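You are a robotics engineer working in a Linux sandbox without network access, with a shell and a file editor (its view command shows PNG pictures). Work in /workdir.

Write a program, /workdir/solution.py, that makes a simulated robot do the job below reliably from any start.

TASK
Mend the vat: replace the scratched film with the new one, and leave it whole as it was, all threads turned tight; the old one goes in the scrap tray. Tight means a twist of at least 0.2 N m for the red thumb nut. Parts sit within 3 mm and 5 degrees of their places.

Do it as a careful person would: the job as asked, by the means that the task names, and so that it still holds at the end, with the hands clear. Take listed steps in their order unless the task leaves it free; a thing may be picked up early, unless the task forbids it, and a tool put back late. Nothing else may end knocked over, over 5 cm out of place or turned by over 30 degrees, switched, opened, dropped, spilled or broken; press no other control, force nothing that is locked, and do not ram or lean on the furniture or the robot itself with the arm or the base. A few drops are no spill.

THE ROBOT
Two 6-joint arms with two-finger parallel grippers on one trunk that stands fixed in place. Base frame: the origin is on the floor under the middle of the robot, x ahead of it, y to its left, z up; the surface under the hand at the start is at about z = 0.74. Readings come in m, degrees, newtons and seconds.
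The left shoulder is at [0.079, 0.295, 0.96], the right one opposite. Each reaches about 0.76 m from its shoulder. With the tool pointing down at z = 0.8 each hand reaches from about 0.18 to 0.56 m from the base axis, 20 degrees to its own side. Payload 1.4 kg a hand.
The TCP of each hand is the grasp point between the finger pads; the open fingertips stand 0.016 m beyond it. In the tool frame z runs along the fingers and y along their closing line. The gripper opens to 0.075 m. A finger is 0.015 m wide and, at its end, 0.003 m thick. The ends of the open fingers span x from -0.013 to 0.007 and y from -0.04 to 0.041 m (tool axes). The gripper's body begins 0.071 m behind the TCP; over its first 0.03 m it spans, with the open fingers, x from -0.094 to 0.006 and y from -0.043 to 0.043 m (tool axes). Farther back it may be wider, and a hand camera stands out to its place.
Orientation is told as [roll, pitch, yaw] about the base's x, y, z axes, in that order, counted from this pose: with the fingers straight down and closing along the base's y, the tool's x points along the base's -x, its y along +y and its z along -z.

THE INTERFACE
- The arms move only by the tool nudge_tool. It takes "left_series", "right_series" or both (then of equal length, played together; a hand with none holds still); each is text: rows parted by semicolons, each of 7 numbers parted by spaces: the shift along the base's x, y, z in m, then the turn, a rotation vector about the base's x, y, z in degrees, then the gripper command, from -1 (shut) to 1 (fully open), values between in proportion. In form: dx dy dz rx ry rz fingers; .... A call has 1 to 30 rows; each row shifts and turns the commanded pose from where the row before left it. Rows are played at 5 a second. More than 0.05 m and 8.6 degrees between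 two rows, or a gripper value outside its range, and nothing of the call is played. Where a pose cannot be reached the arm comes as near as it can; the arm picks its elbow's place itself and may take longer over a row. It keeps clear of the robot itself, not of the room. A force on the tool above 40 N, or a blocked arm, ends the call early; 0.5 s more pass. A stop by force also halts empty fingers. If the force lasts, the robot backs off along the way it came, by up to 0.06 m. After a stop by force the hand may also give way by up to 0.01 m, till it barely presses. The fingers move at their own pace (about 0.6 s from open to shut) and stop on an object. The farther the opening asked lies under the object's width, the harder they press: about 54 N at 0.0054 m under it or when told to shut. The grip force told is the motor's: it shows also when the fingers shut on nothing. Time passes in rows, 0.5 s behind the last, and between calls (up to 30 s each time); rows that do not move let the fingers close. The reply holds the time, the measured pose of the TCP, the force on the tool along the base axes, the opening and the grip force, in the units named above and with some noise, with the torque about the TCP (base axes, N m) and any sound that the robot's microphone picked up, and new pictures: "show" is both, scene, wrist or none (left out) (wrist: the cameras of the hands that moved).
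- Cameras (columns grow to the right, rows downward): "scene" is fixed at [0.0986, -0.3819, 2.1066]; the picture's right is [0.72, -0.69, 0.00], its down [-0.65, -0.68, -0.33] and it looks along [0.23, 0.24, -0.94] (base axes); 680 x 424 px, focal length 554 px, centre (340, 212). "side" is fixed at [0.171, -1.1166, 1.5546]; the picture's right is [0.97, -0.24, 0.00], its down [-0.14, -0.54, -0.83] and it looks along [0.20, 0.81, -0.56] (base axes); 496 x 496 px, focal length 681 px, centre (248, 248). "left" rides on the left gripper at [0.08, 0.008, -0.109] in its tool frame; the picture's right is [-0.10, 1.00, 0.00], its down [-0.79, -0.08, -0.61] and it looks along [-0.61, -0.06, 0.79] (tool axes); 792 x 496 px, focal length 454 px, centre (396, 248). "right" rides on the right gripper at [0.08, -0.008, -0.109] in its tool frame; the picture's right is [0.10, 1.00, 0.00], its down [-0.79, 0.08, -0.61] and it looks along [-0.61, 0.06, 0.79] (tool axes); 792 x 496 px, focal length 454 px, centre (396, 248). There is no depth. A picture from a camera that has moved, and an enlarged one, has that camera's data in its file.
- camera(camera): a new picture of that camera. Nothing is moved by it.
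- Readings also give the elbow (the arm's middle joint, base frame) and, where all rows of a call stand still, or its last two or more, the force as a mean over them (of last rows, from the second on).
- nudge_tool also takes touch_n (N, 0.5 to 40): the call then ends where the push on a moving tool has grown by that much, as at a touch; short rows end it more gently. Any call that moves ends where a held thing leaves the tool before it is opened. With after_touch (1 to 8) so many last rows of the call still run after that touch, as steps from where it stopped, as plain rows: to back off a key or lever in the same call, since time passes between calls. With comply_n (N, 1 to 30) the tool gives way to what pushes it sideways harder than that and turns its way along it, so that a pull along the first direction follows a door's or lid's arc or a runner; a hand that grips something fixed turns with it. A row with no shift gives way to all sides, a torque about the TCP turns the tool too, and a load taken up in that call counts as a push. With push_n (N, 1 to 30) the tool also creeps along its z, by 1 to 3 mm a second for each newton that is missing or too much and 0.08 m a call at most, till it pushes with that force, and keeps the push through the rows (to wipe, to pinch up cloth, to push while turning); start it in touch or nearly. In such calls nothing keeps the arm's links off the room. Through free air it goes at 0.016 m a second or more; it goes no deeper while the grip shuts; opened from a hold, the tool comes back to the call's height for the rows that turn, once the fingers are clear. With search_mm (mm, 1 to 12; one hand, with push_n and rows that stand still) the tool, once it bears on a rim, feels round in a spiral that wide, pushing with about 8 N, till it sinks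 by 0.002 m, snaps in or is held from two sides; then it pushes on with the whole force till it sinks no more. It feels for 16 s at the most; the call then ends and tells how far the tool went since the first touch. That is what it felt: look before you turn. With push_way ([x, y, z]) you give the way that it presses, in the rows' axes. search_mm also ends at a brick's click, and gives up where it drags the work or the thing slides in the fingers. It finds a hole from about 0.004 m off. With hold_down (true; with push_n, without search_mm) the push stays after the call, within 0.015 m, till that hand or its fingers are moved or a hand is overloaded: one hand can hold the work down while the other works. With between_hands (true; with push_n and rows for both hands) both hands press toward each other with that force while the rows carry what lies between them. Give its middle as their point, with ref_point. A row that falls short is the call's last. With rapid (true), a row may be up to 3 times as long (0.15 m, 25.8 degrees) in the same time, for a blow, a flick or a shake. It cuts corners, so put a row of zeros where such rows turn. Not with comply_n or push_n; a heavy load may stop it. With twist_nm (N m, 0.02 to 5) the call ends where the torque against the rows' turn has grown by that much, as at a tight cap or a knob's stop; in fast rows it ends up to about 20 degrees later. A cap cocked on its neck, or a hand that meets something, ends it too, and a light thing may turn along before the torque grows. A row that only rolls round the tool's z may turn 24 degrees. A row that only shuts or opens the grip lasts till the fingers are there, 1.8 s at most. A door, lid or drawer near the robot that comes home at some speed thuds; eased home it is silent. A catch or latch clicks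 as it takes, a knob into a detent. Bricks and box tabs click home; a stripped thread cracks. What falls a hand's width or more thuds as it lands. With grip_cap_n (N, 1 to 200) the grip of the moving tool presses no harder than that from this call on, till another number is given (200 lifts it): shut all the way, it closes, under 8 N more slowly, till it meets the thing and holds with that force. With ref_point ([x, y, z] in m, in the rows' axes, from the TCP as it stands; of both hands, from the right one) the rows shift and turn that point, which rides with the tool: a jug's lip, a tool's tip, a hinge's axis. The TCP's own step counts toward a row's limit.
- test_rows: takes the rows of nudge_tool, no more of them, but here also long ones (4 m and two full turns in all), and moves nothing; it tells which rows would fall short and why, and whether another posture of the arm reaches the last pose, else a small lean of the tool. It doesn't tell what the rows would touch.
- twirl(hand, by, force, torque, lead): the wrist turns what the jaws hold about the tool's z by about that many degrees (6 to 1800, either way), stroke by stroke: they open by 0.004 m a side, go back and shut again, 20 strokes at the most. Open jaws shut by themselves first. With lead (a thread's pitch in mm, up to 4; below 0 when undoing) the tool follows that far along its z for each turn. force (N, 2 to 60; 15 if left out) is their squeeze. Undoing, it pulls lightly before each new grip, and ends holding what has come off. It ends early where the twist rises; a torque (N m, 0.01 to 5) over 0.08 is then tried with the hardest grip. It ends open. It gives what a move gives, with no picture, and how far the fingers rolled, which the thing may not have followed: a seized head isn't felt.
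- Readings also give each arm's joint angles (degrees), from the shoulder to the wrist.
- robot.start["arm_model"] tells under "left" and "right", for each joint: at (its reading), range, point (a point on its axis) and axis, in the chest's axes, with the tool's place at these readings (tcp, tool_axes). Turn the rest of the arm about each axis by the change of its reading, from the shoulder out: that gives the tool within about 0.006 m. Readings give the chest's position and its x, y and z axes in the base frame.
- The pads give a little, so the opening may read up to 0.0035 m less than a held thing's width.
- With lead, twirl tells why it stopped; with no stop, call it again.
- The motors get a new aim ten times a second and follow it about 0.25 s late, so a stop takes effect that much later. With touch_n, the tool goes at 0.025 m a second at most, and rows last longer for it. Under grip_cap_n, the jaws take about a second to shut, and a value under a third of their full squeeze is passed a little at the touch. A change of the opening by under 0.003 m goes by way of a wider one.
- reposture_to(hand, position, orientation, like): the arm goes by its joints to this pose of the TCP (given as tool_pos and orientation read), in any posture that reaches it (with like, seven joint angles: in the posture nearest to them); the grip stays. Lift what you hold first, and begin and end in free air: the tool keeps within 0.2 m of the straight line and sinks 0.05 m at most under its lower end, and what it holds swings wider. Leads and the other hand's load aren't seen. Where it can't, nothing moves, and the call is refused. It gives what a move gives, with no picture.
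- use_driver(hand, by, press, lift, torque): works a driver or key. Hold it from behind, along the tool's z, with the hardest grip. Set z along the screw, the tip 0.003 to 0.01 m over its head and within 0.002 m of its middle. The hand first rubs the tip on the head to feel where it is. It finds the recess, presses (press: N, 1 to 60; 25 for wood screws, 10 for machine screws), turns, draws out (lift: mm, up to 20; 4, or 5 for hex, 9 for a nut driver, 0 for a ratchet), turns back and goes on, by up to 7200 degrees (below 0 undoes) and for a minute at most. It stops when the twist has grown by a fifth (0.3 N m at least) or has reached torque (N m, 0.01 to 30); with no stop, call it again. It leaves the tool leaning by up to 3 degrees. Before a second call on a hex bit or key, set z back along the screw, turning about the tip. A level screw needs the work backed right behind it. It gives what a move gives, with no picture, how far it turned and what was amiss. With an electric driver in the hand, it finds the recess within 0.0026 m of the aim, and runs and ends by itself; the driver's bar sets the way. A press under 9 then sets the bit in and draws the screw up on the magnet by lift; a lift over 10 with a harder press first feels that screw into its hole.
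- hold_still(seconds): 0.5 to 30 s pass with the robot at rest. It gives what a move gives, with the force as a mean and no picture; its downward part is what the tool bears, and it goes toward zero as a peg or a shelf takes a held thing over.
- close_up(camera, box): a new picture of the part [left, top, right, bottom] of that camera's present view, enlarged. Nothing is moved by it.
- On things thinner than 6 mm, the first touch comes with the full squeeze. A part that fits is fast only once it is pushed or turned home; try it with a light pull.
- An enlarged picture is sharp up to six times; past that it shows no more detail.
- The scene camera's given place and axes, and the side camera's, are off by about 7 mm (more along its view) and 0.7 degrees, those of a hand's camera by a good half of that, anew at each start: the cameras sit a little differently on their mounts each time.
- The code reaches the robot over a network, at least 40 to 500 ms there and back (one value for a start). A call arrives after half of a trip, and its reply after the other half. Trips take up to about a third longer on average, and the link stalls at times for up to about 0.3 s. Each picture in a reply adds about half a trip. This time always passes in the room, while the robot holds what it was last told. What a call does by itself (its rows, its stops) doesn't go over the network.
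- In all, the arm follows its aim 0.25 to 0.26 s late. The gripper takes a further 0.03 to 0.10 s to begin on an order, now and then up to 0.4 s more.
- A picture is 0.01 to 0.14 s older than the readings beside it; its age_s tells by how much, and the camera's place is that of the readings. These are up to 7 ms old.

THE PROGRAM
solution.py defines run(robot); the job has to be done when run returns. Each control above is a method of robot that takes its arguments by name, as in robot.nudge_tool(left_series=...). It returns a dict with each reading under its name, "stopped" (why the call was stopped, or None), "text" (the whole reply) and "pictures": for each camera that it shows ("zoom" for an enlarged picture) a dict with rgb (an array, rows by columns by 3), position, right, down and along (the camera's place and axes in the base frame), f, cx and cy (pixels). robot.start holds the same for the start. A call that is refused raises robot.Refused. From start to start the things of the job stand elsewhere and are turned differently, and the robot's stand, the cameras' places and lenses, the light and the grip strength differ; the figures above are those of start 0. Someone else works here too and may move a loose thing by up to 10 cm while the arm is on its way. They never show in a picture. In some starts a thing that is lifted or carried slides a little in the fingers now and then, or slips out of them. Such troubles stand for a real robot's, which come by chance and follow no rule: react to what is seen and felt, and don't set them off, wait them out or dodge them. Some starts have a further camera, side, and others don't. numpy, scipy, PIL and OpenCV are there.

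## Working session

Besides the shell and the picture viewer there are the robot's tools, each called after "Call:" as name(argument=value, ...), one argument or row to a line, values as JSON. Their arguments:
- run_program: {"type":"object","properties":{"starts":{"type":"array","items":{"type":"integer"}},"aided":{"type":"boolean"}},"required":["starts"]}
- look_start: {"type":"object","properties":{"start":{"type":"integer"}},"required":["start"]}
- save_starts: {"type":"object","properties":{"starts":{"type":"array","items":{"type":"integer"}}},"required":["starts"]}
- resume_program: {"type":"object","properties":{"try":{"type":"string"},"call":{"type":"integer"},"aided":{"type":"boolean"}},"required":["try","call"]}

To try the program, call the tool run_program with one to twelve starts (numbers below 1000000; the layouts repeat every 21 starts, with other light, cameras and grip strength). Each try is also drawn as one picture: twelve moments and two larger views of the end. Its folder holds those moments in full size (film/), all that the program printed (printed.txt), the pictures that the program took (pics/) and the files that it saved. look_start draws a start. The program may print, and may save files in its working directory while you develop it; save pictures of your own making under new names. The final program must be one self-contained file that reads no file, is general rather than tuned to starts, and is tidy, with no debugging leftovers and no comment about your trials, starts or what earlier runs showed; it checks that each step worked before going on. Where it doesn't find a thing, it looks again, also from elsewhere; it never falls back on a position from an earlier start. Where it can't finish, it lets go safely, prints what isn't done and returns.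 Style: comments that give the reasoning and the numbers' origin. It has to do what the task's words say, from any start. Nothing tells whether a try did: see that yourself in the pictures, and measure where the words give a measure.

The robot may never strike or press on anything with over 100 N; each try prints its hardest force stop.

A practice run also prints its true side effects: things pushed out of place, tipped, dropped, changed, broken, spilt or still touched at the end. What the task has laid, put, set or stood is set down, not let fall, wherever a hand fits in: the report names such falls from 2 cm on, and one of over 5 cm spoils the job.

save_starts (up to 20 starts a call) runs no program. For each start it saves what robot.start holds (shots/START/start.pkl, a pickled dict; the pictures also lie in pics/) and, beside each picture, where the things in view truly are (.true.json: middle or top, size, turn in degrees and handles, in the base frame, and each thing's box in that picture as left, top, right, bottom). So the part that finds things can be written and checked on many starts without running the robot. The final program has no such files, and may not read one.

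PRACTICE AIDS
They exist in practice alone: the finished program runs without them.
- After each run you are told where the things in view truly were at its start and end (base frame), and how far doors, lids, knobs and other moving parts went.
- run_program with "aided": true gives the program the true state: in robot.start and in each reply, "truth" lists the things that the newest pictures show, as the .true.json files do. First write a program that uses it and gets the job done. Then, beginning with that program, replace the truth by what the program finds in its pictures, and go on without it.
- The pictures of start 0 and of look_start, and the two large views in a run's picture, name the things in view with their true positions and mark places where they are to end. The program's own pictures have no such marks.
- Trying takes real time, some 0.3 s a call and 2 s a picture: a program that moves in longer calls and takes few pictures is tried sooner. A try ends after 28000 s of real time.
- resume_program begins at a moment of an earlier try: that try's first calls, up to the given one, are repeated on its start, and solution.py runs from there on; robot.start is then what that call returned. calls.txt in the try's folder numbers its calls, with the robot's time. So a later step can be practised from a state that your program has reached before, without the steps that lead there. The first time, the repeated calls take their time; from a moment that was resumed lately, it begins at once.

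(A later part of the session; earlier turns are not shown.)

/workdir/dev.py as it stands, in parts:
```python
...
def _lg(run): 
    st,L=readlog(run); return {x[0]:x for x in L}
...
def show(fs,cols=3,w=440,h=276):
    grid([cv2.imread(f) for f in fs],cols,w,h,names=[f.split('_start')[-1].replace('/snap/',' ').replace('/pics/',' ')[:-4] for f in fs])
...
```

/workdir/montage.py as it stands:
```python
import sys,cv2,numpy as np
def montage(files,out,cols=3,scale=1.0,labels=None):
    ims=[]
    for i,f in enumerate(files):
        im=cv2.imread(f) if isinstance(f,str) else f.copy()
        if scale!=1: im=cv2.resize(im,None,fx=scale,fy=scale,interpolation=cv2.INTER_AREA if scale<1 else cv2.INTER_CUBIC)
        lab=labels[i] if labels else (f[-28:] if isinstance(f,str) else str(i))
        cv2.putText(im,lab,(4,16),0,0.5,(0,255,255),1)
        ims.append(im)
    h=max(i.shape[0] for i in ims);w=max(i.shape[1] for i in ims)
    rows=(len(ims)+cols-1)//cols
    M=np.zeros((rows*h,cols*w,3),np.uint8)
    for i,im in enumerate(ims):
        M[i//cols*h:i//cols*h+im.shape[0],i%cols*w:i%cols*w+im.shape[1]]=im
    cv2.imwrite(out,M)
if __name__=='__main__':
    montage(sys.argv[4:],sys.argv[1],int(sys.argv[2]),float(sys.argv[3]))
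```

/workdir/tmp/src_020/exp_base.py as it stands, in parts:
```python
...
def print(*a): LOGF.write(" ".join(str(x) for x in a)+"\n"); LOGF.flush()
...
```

Call:
run_program(
  starts=[43,44,47,48,50,52,55,56,58,59,61,62],
  aided=true,
)

```text
start 43: the program ran to its end; ended at 1286 s after 653 calls; force stops 0; side effects: none; picture: runs/021_start43/film.png
truly, at the start (base frame, m): vat bottom frame middle [0.516, 0.123, 0.774], turned -36.0 degrees; new film middle [0.249, 0.181, 0.745], turned -34.0 degrees; sealing ring middle [0.516, 0.123, 0.765], turned -36.0 degrees; vat wall middle [0.516, 0.123, 0.784], turned -36.0 degrees; red thumb nut middle [0.434, 0.182, 0.805], turned -36.0 degrees; red thumb nut middle [0.599, 0.063, 0.805], turned -36.0 degrees; scratched film middle [0.516, 0.123, 0.755], turned -36.0 degrees; scrap tray top [0.68, -0.128, 0.744], turned -54.0 degrees; vat leaflet middle [0.759, 0.201, 0.873], turned -51.0 degrees
truly, at the end (base frame, m): vat bottom frame middle [0.501, 0.122, 0.774], turned -36.0 degrees; new film middle [0.501, 0.122, 0.755], turned -36.0 degrees; sealing ring middle [0.501, 0.122, 0.765], turned -36.0 degrees; vat wall middle [0.501, 0.122, 0.784], turned -36.0 degrees; red thumb nut middle [0.418, 0.182, 0.805], turned -97.0 degrees; red thumb nut middle [0.583, 0.062, 0.805], turned -49.0 degrees; scratched film middle [0.68, -0.124, 0.749], turned -54.0 degrees; scrap tray top [0.68, -0.128, 0.744], turned -54.0 degrees; square keep middle [0.141, 0.608, 0.777], turned -39.0 degrees; timbered storey middle [0.078, 0.544, 0.763], turned -53.0 degrees; plain wall middle [0.014, 0.658, 0.766], turned -43.0 degrees; plain wall middle [-0.035, 0.608, 0.766], turned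 -49.0 degrees; plain wall middle [-0.085, 0.559, 0.766], turned -42.0 degrees; gate wall middle [-0.134, 0.509, 0.766], turned -47.0 degrees
The vat is mended.

start 44: the program ran to its end; ended at 1250 s after 639 calls; force stops 0; side effects: none; picture: runs/021_start44/film.png
truly, at the start (base frame, m): vat bottom frame middle [0.498, 0.091, 0.774], turned -116.0 degrees; new film middle [0.461, 0.35, 0.745], turned -94.0 degrees; sealing ring middle [0.498, 0.091, 0.765], turned -116.0 degrees; vat wall middle [0.498, 0.091, 0.784], turned -116.0 degrees; red thumb nut middle [0.543, 0.183, 0.805], turned -116.0 degrees; red thumb nut middle [0.454, -0.001, 0.805], turned -116.0 degrees; scratched film middle [0.498, 0.091, 0.755], turned -116.0 degrees; scrap tray top [0.388, -0.201, 0.744], turned -92.0 degrees; scrap tray middle [0.388, -0.201, 0.752], turned -92.0 degrees
truly, at the end (base frame, m): vat bottom frame middle [0.496, 0.092, 0.774], turned -116.0 degrees; new film middle [0.496, 0.093, 0.755], turned -116.0 degrees; sealing ring middle [0.496, 0.093, 0.765], turned -116.0 degrees; vat wall middle [0.497, 0.092, 0.784], turned -116.0 degrees; red thumb nut middle [0.541, 0.184, 0.805], turned 115.0 degrees; red thumb nut middle [0.451, 0.0, 0.805], turned -89.0 degrees; scratched film middle [0.39, -0.204, 0.749], turned -92.0 degrees; scrap tray top [0.388, -0.201, 0.744], turned -92.0 degrees; yellow flag middle [0.315, 0.678, 0.765], turned -90.0 degrees; keep roof middle [0.4, 0.68, 0.765], turned -86.0 degrees; timbered storey middle [0.49, 0.68, 0.763], turned -98.0 degrees; gate wall middle [0.315, 0.805, 0.766], turned -92.0 degrees; plain wall middle [0.385, 0.805, 0.766], turned -87.0 degrees; scrap tray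 middle [0.388, -0.201, 0.752], turned -92.0 degrees; plain wall middle [0.455, 0.805, 0.766], turned -94.0 degrees; square keep middle [0.58, 0.68, 0.777], turned -84.0 degrees
The vat is mended.

start 47: the program ran to its end; ended at 1186 s after 614 calls; force stops 0; side effects: vat nut on the floor; picture: runs/021_start47/film.png
truly, at the start (base frame, m): vat bottom frame middle [0.537, 0.239, 0.774], turned -67.0 degrees; new film middle [0.254, 0.313, 0.745], turned -41.0 degrees; sealing ring middle [0.537, 0.239, 0.765], turned -67.0 degrees; vat wall middle [0.537, 0.239, 0.784], turned -67.0 degrees; red thumb nut middle [0.498, 0.333, 0.805], turned -67.0 degrees; red thumb nut middle [0.576, 0.145, 0.805], turned -67.0 degrees; scratched film middle [0.537, 0.239, 0.755], turned -67.0 degrees; scrap tray top [0.67, -0.113, 0.744], turned -23.0 degrees
truly, at the end (base frame, m): vat bottom frame middle [0.452, 0.078, 0.774], turned -90.0 degrees; new film middle [0.254, 0.313, 0.745], turned -41.0 degrees; sealing ring middle [0.452, 0.078, 0.765], turned -90.0 degrees; vat wall middle [0.451, 0.079, 0.784], turned -90.0 degrees; red thumb nut middle [0.331, 0.153, 0.747], turned -25.0 degrees; red thumb nut middle [1.389, -0.081, 0.014], turned -169.0 degrees; scratched film middle [0.452, 0.078, 0.755], turned -90.0 degrees; scrap tray top [0.67, -0.113, 0.744], turned -23.0 degrees; square keep middle [0.177, 0.643, 0.777], turned -39.0 degrees; timbered storey middle [0.113, 0.58, 0.763], turned -53.0 degrees; keep roof middle [0.05, 0.516, 0.765], turned -41.0 degrees; plain wall middle [0.05, 0.693, 0.766], turned -43.0 degrees; plain wall middle [0.0, 0.643, 0.766], turned -49.0 degrees; scrap tray middle [0.67, -0.113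, 0.752], turned -23.0 degrees; plain wall middle [-0.049, 0.594, 0.766], turned -42.0 degrees
Could not take off the right nut this time: the nut is not between the fingers.
Could not take off the right nut this time: the right nut is not where it should be.
Could not take off the right nut this time: the right nut is nowhere to be seen.
Could not take off the right nut this time: the right nut is nowhere to be seen.
Could not take off the right nut this time: the right nut is nowhere to be seen.
Could not take off the right nut this time: the right nut is nowhere to be seen.
CRASH

start 48: the program ran to its end; ended at 214 s after 128 calls; force stops 0; side effects: none; picture: runs/021_start48/film.png
truly, at the start (base frame, m): vat bottom frame middle [0.368, 0.101, 0.78], turned -111.0 degrees; new film middle [0.345, 0.266, 0.745], turned -103.0 degrees; sealing ring middle [0.368, 0.101, 0.771], turned -111.0 degrees; vat wall middle [0.369, 0.1, 0.79], turned -111.0 degrees; red thumb nut middle [0.406, 0.194, 0.816], turned -111.0 degrees; red thumb nut middle [0.332, 0.004, 0.807], turned -111.0 degrees; scratched film middle [0.367, 0.102, 0.761], turned -111.0 degrees; scrap tray top [0.43, -0.218, 0.744], turned 89.0 degrees; scrap tray middle [0.43, -0.218, 0.752], turned 89.0 degrees; keep roof middle [0.35, 0.53, 0.765], turned -86.0 degrees; yellow flag middle [0.265, 0.528, 0.765], turned -90.0 degrees; timbered storey middle [0.44, 0.53, 0.763], turned -98.0 degrees; square keep middle [0.53, 0.53, 0.777], turned -84.0 degrees
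truly, at the end (base frame, m): vat bottom frame middle [0.469, 0.087, 0.774], turned -99.0 degrees; new film middle [0.345, 0.266, 0.745], turned -103.0 degrees; sealing ring middle [0.469, 0.087, 0.765], turned -99.0 degrees; vat wall middle [0.47, 0.087, 0.784], turned -99.0 degrees; red thumb nut middle [0.486, 0.188, 0.805], turned -99.0 degrees; red thumb nut middle [0.452, -0.014, 0.805], turned -99.0 degrees; scratched film middle [0.469, 0.087, 0.755], turned -99.0 degrees; scrap tray top [0.43, -0.218, 0.744], turned 89.0 degrees; yellow flag middle [0.265, 0.528, 0.765], turned -90.0 degrees; keep roof middle [0.35, 0.53, 0.765], turned -86.0 degrees; gate wall middle [0.265, 0.655, 0.766], turned -92.0 degrees; plain wall middle [0.335, 0.655, 0.766], turned -87.0 degrees; scrap tray middle [0.43, -0.218, 0.752], turned 89.0 degrees; timbered storey middle [0.44, 0.53, 0.763], turned -98.0 degrees; plain wall middle [0.405, 0.655, 0.766], turned -94.0 degrees; square keep middle [0.53, 0.53, 0.777], turned -84.0 degrees
Could not measure the right arm this time: the vat is not where it was.
Could not measure the right arm this time: the vat is not where it was.
Could not measure the right arm this time: the vat is not where it was.
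Could not measure the right arm this time: the vat is not where it was.
Could not measure the right arm this time: the vat is not where it was.
Could not measure the right arm this time: the vat is not where it was.
CRASH

start 50: the program ran to its end; ended at 1213 s after 630 calls; force stops 0; side effects: none; picture: runs/021_start50/film.png
truly, at the start (base frame, m): vat bottom frame middle [0.49, 0.1, 0.774], turned -74.0 degrees; new film middle [0.294, 0.333, 0.745], turned -83.0 degrees; sealing ring middle [0.49, 0.1, 0.765], turned -74.0 degrees; vat wall middle [0.49, 0.1, 0.784], turned -74.0 degrees; red thumb nut middle [0.463, 0.199, 0.805], turned -74.0 degrees; red thumb nut middle [0.518, 0.002, 0.805], turned -74.0 degrees; scratched film middle [0.49, 0.1, 0.755], turned -74.0 degrees; scrap tray top [0.409, -0.209, 0.744], turned -100.0 degrees; scrap tray middle [0.409, -0.209, 0.752], turned -100.0 degrees
truly, at the end (base frame, m): vat bottom frame middle [0.489, 0.1, 0.774], turned -74.0 degrees; new film middle [0.489, 0.1, 0.755], turned -74.0 degrees; sealing ring middle [0.488, 0.1, 0.765], turned -74.0 degrees; vat wall middle [0.488, 0.101, 0.784], turned -74.0 degrees; red thumb nut middle [0.46, 0.198, 0.805], turned 148.0 degrees; red thumb nut middle [0.518, 0.002, 0.805], turned -6.0 degrees; scratched film middle [0.413, -0.209, 0.749], turned -100.0 degrees; scrap tray top [0.409, -0.209, 0.744], turned -100.0 degrees; yellow flag middle [0.265, 0.628, 0.765], turned -90.0 degrees; keep roof middle [0.35, 0.63, 0.765], turned -86.0 degrees; timbered storey middle [0.44, 0.63, 0.763], turned -98.0 degrees; gate wall middle [0.265, 0.755, 0.766], turned -92.0 degrees; plain wall middle [0.335, 0.755,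 0.766], turned -87.0 degrees; plain wall middle [0.405, 0.755, 0.766], turned -94.0 degrees; scrap tray middle [0.409, -0.209, 0.752], turned -100.0 degrees
The vat is mended.

start 52: the program ran to its end; ended at 657 s after 347 calls; force stops 0; side effects: none; picture: runs/021_start52/film.png
truly, at the start (base frame, m): vat bottom frame middle [0.511, 0.112, 0.774], turned -41.0 degrees; new film middle [0.264, 0.236, 0.745], turned -43.0 degrees; sealing ring middle [0.511, 0.112, 0.765], turned -41.0 degrees; vat wall middle [0.511, 0.112, 0.784], turned -41.0 degrees; red thumb nut middle [0.434, 0.179, 0.805], turned -41.0 degrees; red thumb nut middle [0.587, 0.045, 0.805], turned -41.0 degrees; scratched film middle [0.511, 0.112, 0.755], turned -41.0 degrees; scrap tray top [0.723, -0.136, 0.744], turned -58.0 degrees; vat leaflet middle [0.588, 0.376, 0.873], turned -32.0 degrees
truly, at the end (base frame, m): vat bottom frame middle [0.448, 0.012, 0.774], turned -90.0 degrees; new film middle [0.264, 0.236, 0.745], turned -43.0 degrees; sealing ring middle [0.549, 0.171, 0.773], turned -60.0 degrees; vat wall middle [0.549, 0.17, 0.754], turned -60.0 degrees; red thumb nut middle [0.328, 0.078, 0.747], turned 94.0 degrees; red thumb nut middle [0.329, 0.002, 0.747], turned 124.0 degrees; scratched film middle [0.448, 0.012, 0.755], turned -90.0 degrees; scrap tray top [0.723, -0.136, 0.744], turned -58.0 degrees; square keep middle [0.141, 0.608, 0.777], turned -39.0 degrees; timbered storey middle [0.078, 0.544, 0.763], turned -53.0 degrees; plain wall middle [0.014, 0.658, 0.766], turned -43.0 degrees; plain wall middle [-0.035, 0.608, 0.766], turned -49.0 degrees; vat leaflet middle [0.588, 0.376, 0.873], turned -32.0 degrees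; gate wall middle [-0.134, 0.509, 0.766], turned -47.0 degrees
Could not put the old film in the tray this time: no grip takes the old film to its place.
Could not put the old film in the tray this time: no grip takes the old film to its place.
Could not put the old film in the tray this time: no grip takes the old film to its place.
Could not put the old film in the tray this time: no grip takes the old film to its place.
Could not put the old film in the tray this time: no grip takes the old film to its place.
Could not put the old film in the tray this time: no grip takes the old film to its place.
CRASH

start 55: the program ran to its end; ended at 1561 s after 748 calls; force stops 0; side effects: none; picture: runs/021_start55/film.png
truly, at the start (base frame, m): vat bottom frame middle [0.432, 0.119, 0.774], turned -56.0 degrees; new film middle [0.247, 0.249, 0.745], turned -54.0 degrees; sealing ring middle [0.432, 0.119, 0.765], turned -56.0 degrees; vat wall middle [0.432, 0.119, 0.784], turned -56.0 degrees; red thumb nut middle [0.375, 0.204, 0.805], turned -56.0 degrees; red thumb nut middle [0.49, 0.035, 0.805], turned -56.0 degrees; scratched film middle [0.432, 0.119, 0.755], turned -56.0 degrees; scrap tray top [0.662, -0.11, 0.744], turned -56.0 degrees; vat leaflet middle [0.726, 0.29, 0.873], turned -49.0 degrees
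truly, at the end (base frame, m): vat bottom frame middle [0.43, 0.119, 0.774], turned -56.0 degrees; new film middle [0.431, 0.119, 0.755], turned -56.0 degrees; sealing ring middle [0.43, 0.119, 0.765], turned -56.0 degrees; vat wall middle [0.43, 0.119, 0.784], turned -56.0 degrees; red thumb nut middle [0.373, 0.203, 0.805], turned 119.0 degrees; red thumb nut middle [0.488, 0.034, 0.805], turned -25.0 degrees; scratched film middle [0.669, -0.107, 0.749], turned -56.0 degrees; scrap tray top [0.662, -0.11, 0.744], turned -56.0 degrees; square keep middle [0.141, 0.679, 0.777], turned -39.0 degrees; timbered storey middle [0.078, 0.615, 0.763], turned -53.0 degrees; keep roof middle [0.014, 0.552, 0.765], turned -41.0 degrees; yellow flag middle [-0.044, 0.49, 0.765], turned -45.0 degrees; plain wall middle [0.014, 0.728, 0.766], turned -43.0 degrees; plain wall middle [-0.085, 0.629, 0.766], turned -42.0 degrees
Could not put the old film in the tray this time: something lies under the old film.
Could not put the old film in the tray this time: the old film is not where it should be.
Could not put on the new film this time: the base is not where it should be.
The vat is mended.

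start 56: the program ran to its end; ended at 1128 s after 593 calls; force stops 0; side effects: none; picture: runs/021_start56/film.png
truly, at the start (base frame, m): vat bottom frame middle [0.409, 0.141, 0.774], turned -92.0 degrees; new film middle [0.281, 0.365, 0.745], turned -75.0 degrees; sealing ring middle [0.409, 0.141, 0.765], turned -92.0 degrees; vat wall middle [0.409, 0.141, 0.784], turned -92.0 degrees; red thumb nut middle [0.412, 0.243, 0.805], turned -92.0 degrees; red thumb nut middle [0.406, 0.039, 0.805], turned -92.0 degrees; scratched film middle [0.409, 0.141, 0.755], turned -92.0 degrees; scrap tray top [0.372, -0.195, 0.744], turned -69.0 degrees; scrap tray middle [0.372, -0.195, 0.752], turned -69.0 degrees; vat leaflet middle [0.659, 0.166, 0.873], turned -80.0 degrees
truly, at the end (base frame, m): vat bottom frame middle [0.414, 0.141, 0.774], turned -92.0 degrees; new film middle [0.414, 0.14, 0.755], turned -92.0 degrees; sealing ring middle [0.413, 0.141, 0.765], turned -92.0 degrees; vat wall middle [0.414, 0.141, 0.784], turned -92.0 degrees; red thumb nut middle [0.417, 0.242, 0.805], turned 143.0 degrees; red thumb nut middle [0.41, 0.039, 0.805], turned -64.0 degrees; scratched film middle [0.372, -0.194, 0.749], turned -69.0 degrees; scrap tray top [0.372, -0.195, 0.744], turned -69.0 degrees; keep roof middle [0.3, 0.68, 0.765], turned -86.0 degrees; timbered storey middle [0.39, 0.68, 0.763], turned -98.0 degrees; square keep middle [0.48, 0.68, 0.777], turned -84.0 degrees; plain wall middle [0.285, 0.805, 0.766], turned -87.0 degrees; gate wall middle [0.215, 0.805, 0.766], turned -92.0 degrees; plain wall middle [0.355, 0.805, 0.766], turned -94.0 degrees; scrap tray middle [0.372, -0.195, 0.752], turned -69.0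 degrees; plain wall middle [0.425, 0.805, 0.766], turned -88.0 degrees
The vat is mended.

start 58: the program ran to its end; ended at 1754 s after 775 calls; force stops 0; side effects: vat nut is still touched; picture: runs/021_start58/film.png
truly, at the start (base frame, m): vat bottom frame middle [0.48, 0.094, 0.774], turned -116.0 degrees; new film middle [0.416, 0.382, 0.745], turned -90.0 degrees; sealing ring middle [0.48, 0.094, 0.765], turned -116.0 degrees; vat wall middle [0.48, 0.094, 0.784], turned -116.0 degrees; red thumb nut middle [0.524, 0.186, 0.805], turned -116.0 degrees; red thumb nut middle [0.435, 0.002, 0.805], turned -116.0 degrees; scratched film middle [0.48, 0.094, 0.755], turned -116.0 degrees; scrap tray top [0.343, -0.211, 0.744], turned -88.0 degrees; scrap tray middle [0.343, -0.211, 0.752], turned -88.0 degrees
truly, at the end (base frame, m): vat bottom frame middle [0.471, 0.075, 0.774], turned -90.0 degrees; new film middle [0.471, 0.074, 0.755], turned -90.0 degrees; sealing ring middle [0.471, 0.075, 0.765], turned -90.0 degrees; vat wall middle [0.472, 0.075, 0.784], turned -90.0 degrees; red thumb nut middle [0.471, 0.177, 0.811], turned -48.0 degrees; red thumb nut middle [0.475, -0.028, 0.826], turned 89.0 degrees; scratched film middle [0.345, -0.214, 0.749], turned -88.0 degrees; scrap tray top [0.343, -0.211, 0.744], turned -88.0 degrees; scrap tray middle [0.343, -0.211, 0.752], turned -88.0 degrees; yellow flag middle [0.315, 0.678, 0.765], turned -90.0 degrees; keep roof middle [0.4, 0.68, 0.765], turned -86.0 degrees; vat leaflet middle [0.746, 0.134, 0.873], turned -88.0 degrees; timbered storey middle [0.49, 0.68, 0.763], turned -98.0 degrees; gate wall middle [0.315, 0.805, 0.766], turned -92.0 degrees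; square keep middle [0.58, 0.68, 0.777], turned -84.0 degrees
Could not start the right nut this time: the base is not where it should be.
Could not start the right nut this time: the base is not where it should be.
Could not start the right nut this time: the base is not where it should be.
Could not start the right nut this time: the base is not where it should be.
Could not start the right nut this time: the base is not where it should be.
Could not start the right nut this time: the base is not where it should be.
CRASH

start 59: the program ran to its end; ended at 1180 s after 611 calls; force stops 0; side effects: none; picture: runs/021_start59/film.png
truly, at the start (base frame, m): vat bottom frame middle [0.52, 0.015, 0.774], turned -104.0 degrees; new film middle [0.396, 0.405, 0.745], turned -99.0 degrees; sealing ring middle [0.52, 0.015, 0.765], turned -104.0 degrees; vat wall middle [0.52, 0.015, 0.784], turned -104.0 degrees; red thumb nut middle [0.545, 0.114, 0.805], turned -104.0 degrees; red thumb nut middle [0.496, -0.084, 0.805], turned -104.0 degrees; scratched film middle [0.52, 0.015, 0.755], turned -104.0 degrees; scrap tray top [0.307, -0.125, 0.744], turned -92.0 degrees; scrap tray middle [0.307, -0.125, 0.752], turned -92.0 degrees
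truly, at the end (base frame, m): vat bottom frame middle [0.528, -0.208, 0.774], turned -139.0 degrees; new film middle [0.543, -0.216, 0.795], turned -138.0 degrees; sealing ring middle [0.335, 0.157, 0.745], turned -90.0 degrees; vat wall middle [0.497, -0.397, 0.754], turned -76.0 degrees; red thumb nut middle [0.424, 0.174, 0.747], turned 51.0 degrees; red thumb nut middle [0.417, -0.241, 0.747], turned 77.0 degrees; scratched film middle [0.31, -0.124, 0.749], turned -93.0 degrees; scrap tray top [0.307, -0.125, 0.744], turned -92.0 degrees; scrap tray middle [0.307, -0.125, 0.752], turned -92.0 degrees; vat leaflet middle [0.741, 0.132, 0.873], turned -85.0 degrees; timbered storey middle [0.44, 0.73, 0.763], turned -98.0 degrees; square keep middle [0.53, 0.73, 0.777], turned -84.0 degrees; plain wall middle [0.405, 0.855, 0.766], turned -94.0 degrees
Could not put on the new film this time: the new film is not where it should be.
Could not put on the new film this time: the base is not where it should be.
Could not put on the new film this time: something is in the way of the left hand.
Could not put on the new film this time: the base is not where it should be.
Could not put on the new film this time: the new film does not go onto the studs.
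Could not put on the new film this time: the new film is not where it should be.
CRASH

start 61: the program ran to its end; ended at 1242 s after 655 calls; force stops 0; side effects: none; picture: runs/021_start61/film.png
truly, at the start (base frame, m): vat bottom frame middle [0.392, 0.132, 0.774], turned -115.0 degrees; new film middle [0.312, 0.347, 0.745], turned -84.0 degrees; sealing ring middle [0.392, 0.132, 0.765], turned -115.0 degrees; vat wall middle [0.392, 0.132, 0.784], turned -115.0 degrees; red thumb nut middle [0.434, 0.225, 0.805], turned -115.0 degrees; red thumb nut middle [0.349, 0.04, 0.805], turned -115.0 degrees; scratched film middle [0.392, 0.132, 0.755], turned -115.0 degrees; scrap tray top [0.36, -0.186, 0.744], turned -86.0 degrees; scrap tray middle [0.36, -0.186, 0.752], turned -86.0 degrees; vat leaflet middle [0.668, 0.181, 0.873], turned -95.0 degrees
truly, at the end (base frame, m): vat bottom frame middle [0.393, 0.133, 0.774], turned -114.0 degrees; new film middle [0.392, 0.134, 0.755], turned -114.0 degrees; sealing ring middle [0.393, 0.133, 0.765], turned -114.0 degrees; vat wall middle [0.393, 0.133, 0.784], turned -114.0 degrees; red thumb nut middle [0.435, 0.226, 0.805], turned 98.0 degrees; red thumb nut middle [0.351, 0.04, 0.805], turned -161.0 degrees; scratched film middle [0.362, -0.188, 0.749], turned -87.0 degrees; scrap tray top [0.36, -0.186, 0.744], turned -86.0 degrees; keep roof middle [0.3, 0.68, 0.765], turned -86.0 degrees; timbered storey middle [0.39, 0.68, 0.763], turned -98.0 degrees; square keep middle [0.48, 0.68, 0.777], turned -84.0 degrees; scrap tray middle [0.36, -0.186, 0.752], turned -86.0 degrees
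Could not start the right nut this time: the right arm cannot reach [0.46 0.01 0.87].
The vat is mended.

start 62: the program ran to its end; ended at 1797 s after 783 calls; force stops 0; side effects: none; picture: runs/021_start62/film.png
truly, at the start (base frame, m): vat bottom frame middle [0.506, 0.138, 0.774], turned -69.0 degrees; new film middle [0.313, 0.252, 0.745], turned -86.0 degrees; sealing ring middle [0.506, 0.138, 0.765], turned -69.0 degrees; vat wall middle [0.506, 0.138, 0.784], turned -69.0 degrees; red thumb nut middle [0.469, 0.234, 0.805], turned -69.0 degrees; red thumb nut middle [0.542, 0.043, 0.805], turned -69.0 degrees; scratched film middle [0.506, 0.138, 0.755], turned -69.0 degrees; scrap tray top [0.379, -0.196, 0.744], turned -103.0 degrees; scrap tray middle [0.379, -0.196, 0.752], turned -103.0 degrees; vat leaflet middle [0.729, 0.081, 0.873], turned -89.0 degrees
truly, at the end (base frame, m): vat bottom frame middle [0.506, 0.138, 0.774], turned -70.0 degrees; new film middle [0.506, 0.138, 0.755], turned -70.0 degrees; sealing ring middle [0.506, 0.138, 0.765], turned -70.0 degrees; vat wall middle [0.505, 0.139, 0.784], turned -69.0 degrees; red thumb nut middle [0.47, 0.233, 0.805], turned -133.0 degrees; red thumb nut middle [0.541, 0.042, 0.805], turned -51.0 degrees; scratched film middle [0.383, -0.197, 0.749], turned -103.0 degrees; scrap tray top [0.379, -0.196, 0.744], turned -103.0 degrees; yellow flag middle [0.265, 0.628, 0.765], turned -90.0 degrees; keep roof middle [0.35, 0.63, 0.765], turned -86.0 degrees; timbered storey middle [0.44, 0.63, 0.763], turned -98.0 degrees; gate wall middle [0.265, 0.755, 0.766], turned -92.0 degrees; plain wall middle [0.335, 0.755, 0.766], turned -87.0 degrees; square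 keep middle [0.53, 0.63, 0.777], turned -84.0 degrees; plain wall middle [0.405, 0.755, 0.766], turned -94.0 degrees; plain wall middle [0.475, 0.755, 0.766], turned -88.0 degrees
Could not start the right nut this time: the right arm cannot reach [0.48 0.01 0.87].
Could not screw the right nut tight this time: the right arm has no way to [0.48 0.01 0.82].
The vat is mended.
```

```bash
cd /workdir; cp -r src tmp/src_021; grep -n -m1 TROUBLE runs/021_start47/out.txt; grep -B32 -m1 TROUBLE runs/021_start47/out.txt | cut -c1-170 | head -40
```

```text
127:TROUBLE take off the right nut the nut is not between the fingers
see 164 left nut 0.75 190 [-0.82 1. -0.03 0. -0. 0. ]
== STEP 6 take off the right nut call 165 t 336.8 real 671
see 168 base 0.66 736 [-0.45 -0.02 -0.79 0.09 -0.02 -0.17]
settle 6 [-0.27 -0.37 -0.57 -0.13 0.14 0.15] trim [-0.11 0. 0.07 -0.25 0. 0.02]
177 354.3 l took wall miss [-0.4 -0.2 -0.5 -0. 0.1 0.1] F [-0.8, 0.6, 0.8] tz -0.02 o 0.0278
see 181 base 0.68 878 [-0.25 -1.56 -0.41 -0.03 -0. 0. ]
part 181 right nut 0.76 190 [ 0.15 -0.33 0.05 0. 0.01 -0. ]
settle 1 [ 1.32 -0.27 0.29 0.04 -0.14 0.02] trim [ 0. 0. -0.01 0. 0. 0. ]
184 369.1 r open miss [ 1. 1. -1.6 -0. -0. 0.2] F [0.7, 1.4, 0.0] tz -0.01 o 0.0357
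186 373.7 r undone 0.56 miss [ 0.5 -0.6 -1.2 0.3 0. -0.7] F [2.0, 1.5, -0.5] tz -0.03 o 0.0256
187 377.1 r open miss [-0.2 0.5 1.8 0.2 0.1 0.1] F [-2.0, -0.4, 0.2] tz -0.01 o 0.0357
189 381.6 r undone 1.11 miss [ 2.4 -0.9 2.3 -0.3 -0.3 -0.4] F [2.0, 0.3, 0.7] tz -0.04 o 0.0256
190 385.2 r open miss [ 0.1 0.9 -3.1 -0. 0.2 0.1] F [2.9, 1.1, -0.3] tz 0.01 o 0.0357
193 390.6 r undone 1.67 miss [ 1.1 -1.5 -3.3 -0.3 -0.3 -0.3] F [-0.4, -0.3, 0.1] tz -0.04 o 0.0253
194 394.0 r open miss [1.2 1.2 0.4 0.1 0. 0.1] F [1.3, -0.8, 0.4] tz 0.01 o 0.0363
196 398.6 r undone 2.22 miss [ 2.8 -1.5 0.5 -0.3 -0.3 -0.2] F [2.1, 1.5, 0.6] tz -0.03 o 0.026
197 402.1 r open miss [ 0.3 -0.4 0.3 0.2 0.2 0. ] F [0.8, 1.3, 0.3] tz 0.0 o 0.0358
199 406.7 r undone 2.78 miss [ 2. -1.6 0.1 -0.3 0. -0.4] F [-2.5, -1.7, -0.5] tz -0.03 o 0.0255
200 410.2 r open miss [ 1. 0.2 -0.3 0.3 0.3 0. ] F [-0.2, 0.4, 0.6] tz 0.0 o 0.0355
203 415.8 r undone 3.33 miss [ 2. -0.6 -1.9 -0.1 -0.4 -0.2] F [2.9, 1.3, -0.2] tz 0.03 o 0.0255
204 419.3 r open miss [ 0.1 1.1 1.9 0.1 0. -0. ] F [0.1, -0.6, -1.0] tz -0.01 o 0.0364
206 424.2 r undone 3.89 miss [ 2.6 -2.4 0.9 -0.4 -0.1 -0.3] F [-1.6, -2.9, 0.3] tz 0.01 o 0.026
207 427.8 r open miss [ 0.5 2.7 1.5 0.1 -0.1 0.1] F [2.4, 1.4, 0.7] tz -0.02 o 0.0358
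209 432.5 r undone 4.44 miss [ 4. -2.4 1.2 -0.5 -0.6 -0.4] F [2.4, 1.4, 1.8] tz -0.02 o 0.0253
210 436.1 r open miss [-0.4 1.3 1.5 0.2 -0.1 0.1] F [0.7, -0.2, 1.0] tz 0.03 o 0.0363
213 441.7 r undone 5.00 miss [ 2.5 -1.4 1.7 0.1 -0.2 -0.7] F [0.8, 0.6, 1.1] tz 0.0 o 0.0256
214 445.2 r open miss [ 0.7 0.8 0.8 0.2 0.2 -0.3] F [0.7, 0.2, -0.2] tz -0.02 o 0.0357
216 449.8 r undone 5.56 miss [ 2.8 -3.1 0.4 -0.3 -0.1 -0.5] F [-1.0, -1.3, 1.1] tz 0.0 o 0.0258
217 453.3 r open miss [ 0.7 0.3 -1.5 0. 0.1 0.1] F [2.1, 0.9, -0.2] tz -0.02 o 0.0358
219 457.9 r undone 6.11 miss [ 2.2 -1. 1.7 -0.1 -0.2 -0.2] F [0.2, -0.5, -0.1] tz -0.02 o 0.0252
!! 220 nudge_tool ['heard:thud, thud']
220 461.4 r open miss [ 0.4 0.8 0.5 0.3 0.1 -0.2] F [0.5, 0.5, -1.2] tz 0.03 o 0.0362
TROUBLE take off the right nut the nut is not between the fingers
```

```bash
cd /workdir; grep -v "^dz" runs/021_start48/out.txt | cut -c1-190 | sed -n 1,62p
```

```text
mount left 0.78 [ 1.37 -0.8 2.09 0.1 -0.45 0.18]
mount right 0.79 [-0.07 2.38 0.98 -0.12 -0.19 -0.1 ]
== STEP 0 find the things call 0 t 0 real 0
patch 0.052 0.08
patch 0.097 0.27
patch 0.041 0.08
patch 0.003 0.08
patch 0.007 0.08
confirm 7 base 0.77 886 [358.5 103.6 740. ] -111.5 2.9
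confirm 9 tray 0.82 406 [ 417.88 -216.86 740. ] -91.7 1.5
confirm 11 new film 0.89 537 [334.62 267.63 740. ] -103.7 0.5
patch 0.097 0.27
patch 0.003 0.08
patch 0.007 0.08
confirm 12 base 0.79 881 [358.51 103.57 740. ] -111.5 2.9
view 16 0.77 1041 [ 9.93 0.45 5.6 4.11 2.01 -0.45]
view 20 0.69 974 [ 0.17 -0.13 1.24 2.65 2.34 -0.13]
view 24 0.79 943 [ 0.5 0.7 0.48 2.8 2.94 -0.07]
view 28 0.67 926 [ 0.49 -0.63 0.41 2.27 2.24 0.11]
calib left 1.0 tilt 3.1 [ 0. -0.5 1.38 -1.2 -1.07 1.24 0. -1.63 2.11 -4.86 -4.41 -0. ] [-6.62 4.62 -1.23 -0.14 0.01 -0.24] [ 0.13 -0.33 -0.09]
confirm 31 base 0.79 881 [358.51 103.57 740. ] -111.5 2.9
== STEP 1 bring the vat in reach of both hands call 31 t 52.6 real 74
move vat left [465. 90.] -100.0
see 38 base 0.63 481 [-0.83 2.08 0.34 0.42 0.95 0.03]
settle 2 [ 0.09 -0.65 0.51 0.12 0.01 0.06] trim [ 0.08 -0.05 0. 0. 0. 0. ]
43 69.7 l took wall miss [ 0.2 -0.4 0.6 -0.1 -0.1 -0. ] F [0.2, -0.4, 0.6] tz -0.05 o 0.0097
44 71.9 l moved wall miss [-0.6 0.6 -0.8 0. 0.3 0.1] F [0.1, 0.1, -6.6] tz 0.03 o 0.0097
45 74.5 l moved wall miss [-1.7 -1.1 0.3 -0. 0.3 -0.1] F [0.0, 0.6, -6.9] tz 0.04 o 0.0097
46 76.7 l moved wall miss [-1.5 -0.8 0.8 -0. 0.2 0. ] F [1.0, -0.5, -7.6] tz 0.0 o 0.0097
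loose 0.25 0.61 [-2.9 -5.55 -6.16 -0.51 1.67 -0.05]
see 51 base 0.61 485 [-5.58 -1.86 -6.2 -0.5 1.69 0.41]
== STEP 2 measure the left arm call 51 t 82.5 real 125
confirm 54 base 0.73 1202 [457.98 86.98 740. ] -99.8 0.4
view 58 0.8 1097 [ 2.63 0.28 -6.02 -0.83 0.91 0.22]
view 62 0.71 892 [-0.91 -0.72 -0.56 -0.06 -0.08 -0.42]
view 66 0.82 1005 [-0.55 0.25 -0.68 0.18 0.05 0.1 ]
view 70 0.7 847 [ 0.54 -1.33 -0.48 -0.34 -0.34 0.05]
calib left 1.0 tilt 0.3 [ 0. -0.51 1.04 -1.17 -0.9 1. -0. -1.44 1.61 -4.97 -4.41 -0. ] [-5.33 12.36 -0.95 0.53 -0.43 -0.15] [ 0.27 -0.41 0.3 ]
confirm 73 base 0.74 1197 [457.96 86.95 740. ] -99.8 0.4
== STEP 3 measure the right arm call 73 t 124.3 real 170
confirm 74 base 0.74 1200 [457.96 86.94 740. ] -99.8 0.4
view 78 0.24 1189 [14.13 28.68 12.53 0.72 -1.63 -3.36]
TROUBLE measure the right arm the vat is not where it was
confirm 81 base 0.74 1199 [457.96 86.95 740. ] -99.8 0.4
confirm 82 tray 0.82 406 [ 417.86 -216.84 740. ] -91.7 1.5
confirm 83 new film 0.9 609 [334.59 267.59 740. ] -103.7 0.5
confirm 84 base 0.74 1199 [457.96 86.95 740. ] -99.8 0.4
view 88 0.26 1189 [13.78 28.92 13.7 1.4 -1.81 -2.78]
TROUBLE measure the right arm the vat is not where it was
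confirm 91 base 0.74 1199 [457.96 86.95 740. ] -99.8 0.4
confirm 92 tray 0.82 406 [ 417.86 -216.84 740. ] -91.7 1.5
confirm 93 new film 0.89 611 [334.59 267.62 740. ] -103.7 0.5
confirm 94 base 0.74 1198 [457.95 86.94 740. ] -99.8 0.4
view 98 0.25 1191 [14.32 28.66 13.25 1.27 -1.78 -2.95]
TROUBLE measure the right arm the vat is not where it was
confirm 101 base 0.74 1199 [457.96 86.95 740. ] -99.8 0.4
confirm 102 tray 0.82 406 [ 417.86 -216.84 740. ] -91.7 1.5
confirm 103 new film 0.9 609 [334.59 267.6 740. ] -103.7 0.5
confirm 104 base 0.74 1200 [457.96 86.94 740. ] -99.8 0.4
view 108 0.25 1198 [14.24 29.07 12.72 1.16 -1.63 -3.03]
TROUBLE measure the right arm the vat is not where it was
confirm 111 base 0.74 1198 [457.96 86.95 740. ] -99.8 0.4
```

```bash
cd /workdir; cat > tmp/a.py <<'E'
exec(open('/workdir/dev.py').read())
L=_lg('/workdir/runs/021_start47')
for n in range(209,222):
    _,name,k,r=L[n]
    print(n,name,r.get('t'),[ (np.round(np.array(x['centre'])*1000,1).tolist(),x.get('yaw')) for x in r.get('truth',[]) if 'nut' in x['name']], r.get('heard'))
print(L[220][3]['text'][:600])
E
python3 tmp/a.py | cut -c1-250 | head -30; for r in runs/02[01]_start*; do grep -m2 -B1 " pull " $r/out.txt | cut -d' ' -f3-5 | tr '\n' ' '; echo; done | head -30
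```

```text
209 nudge_tool 432.5 [([331.0, 153.0, 747.0], -25.0), ([452.0, -24.0, 810.0], 64.0)] None
210 nudge_tool 436.1 [([331.0, 153.0, 747.0], -25.0), ([452.0, -24.0, 810.0], 63.0)] None
211 reposture_to 437.0 [([331.0, 153.0, 747.0], -25.0), ([452.0, -24.0, 810.0], 63.0)] None
212 nudge_tool 438.6 [([331.0, 153.0, 747.0], -25.0), ([452.0, -24.0, 810.0], 63.0)] None
213 nudge_tool 441.7 [([331.0, 153.0, 747.0], -25.0), ([452.0, -24.0, 810.0], -98.0)] None
214 nudge_tool 445.2 [([331.0, 153.0, 747.0], -25.0), ([452.0, -24.0, 810.0], -98.0)] None
215 nudge_tool 446.8 [([331.0, 153.0, 747.0], -25.0), ([452.0, -24.0, 810.0], -98.0)] None
216 nudge_tool 449.8 [([331.0, 153.0, 747.0], -25.0), ([451.0, -24.0, 811.0], 101.0)] None
217 nudge_tool 453.3 [([331.0, 153.0, 747.0], -25.0), ([451.0, -24.0, 811.0], 101.0)] None
218 nudge_tool 454.9 [([331.0, 153.0, 747.0], -25.0), ([451.0, -24.0, 811.0], 101.0)] None
219 nudge_tool 457.9 [([331.0, 153.0, 747.0], -25.0), ([450.0, -22.0, 815.0], -59.0)] None
220 nudge_tool 461.4 [([331.0, 153.0, 747.0], -25.0), ([740.0, -222.0, 14.0], 12.0)] thud, thud
221 reposture_to 462.4 [([331.0, 153.0, 747.0], -25.0), ([959.0, -174.0, 14.0], -168.0)] None
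t: 461.4
left_tool_pos: [0.4484, 0.1966, 0.7978]
left_orientation: [-4.0, -33.7, -85.7]
left_wrist_force: [-0.3, -0.5, -0.5]
left_ft_torque: [-0.01, -0.05, 0.0]
left_opening: 0.0278
left_finger_force: 54.6
left_joint angles: [6.8, 37.8, 0.0, 98.1, 41.4, 56.2, -79.3]
left_elbow: [0.2411, 0.2779, 1.169]
right_tool_pos: [0.4451, -0.0055, 0.8305]
right_orientation: [3.3, -8.0, -62.6]
right_wrist_force: [0.5, 0.5, -1.2]
right_ft_torque: [-0.01, -0.02, 0.03]
right_opening: 0.0362
right_finger_force: 0.1
right_joint angles: [35.2, 50.2, 0.0, 65.9, 61.7, 98.4, 97.4]
right_elbow: [0.242, -0.1721, 1.129
l undone 6.67 l pull 8.2 -- r undone 6.67 r pull 6.3 
l undone 6.67 l pull 7.3 -- r undone 6.67 r pull 5.9 
l undone 6.67 l pull 7.3 -- r undone 6.67 r pull 6.8 
l undone 6.67 l pull 6.6 -- r undone 6.67 r pull 8.1 
l undone 6.67 l pull 8.4 -- r undone 6.67 r pull 4.8 
l undone 6.67 l pull 6.6 
l undone 6.67 l pull 7.8 -- r undone 6.67 r pull 6.8 
l undone 6.67 l pull 7.7 -- r undone 6.67 r pull 7.4 
l undone 6.67 l pull 6.9 -- r undone 6.67 r pull 6.8 
l undone 6.67 l pull 8.1 -- r undone 6.67 r pull 9.3 
l undone 6.67 l pull 6.9 -- r undone 6.67 r pull 7.7 
l undone 6.67 l pull 6.4 -- r undone 6.67 r pull 6.2 
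l undone 6.67 l pull 5.2 -- r undone 6.67 r pull 4.9 
l undone 6.67 l pull 6.8 -- r undone 6.67 r pull 7.8 
l undone 6.67 l pull 7.3 

l undone 6.67 l pull 8.2 -- r undone 6.67 r pull 7.1 
l undone 6.67 l pull 4.5 -- r undone 6.67 r pull 6.8 
l undone 6.67 l pull 6.3 -- r undone 6.67 r pull 7.2 
l undone 6.67 l pull 7.9 -- r undone 6.67 r pull 8.3 
l undone 6.67 l pull 7.6 -- r undone 6.67 r pull 6.6 
l undone 6.67 l pull 7.3 -- r undone 6.67 r pull 6.1 
l undone 6.67 l pull 7.5 -- r undone 6.67 r pull 6.0 
l undone 6.67 l pull 9.0 -- r undone 6.67 r pull 8.6 
```

```bash
cd /workdir; cat > tmp/a.py <<'E'
exec(open('/workdir/dev.py').read())
show(['/workdir/runs/021_start48/snap/0078_view.jpg','/workdir/runs/021_start48/snap/0058_view.jpg'],2,700,440)
E
python3 tmp/a.py
```

```text
(no output)
```

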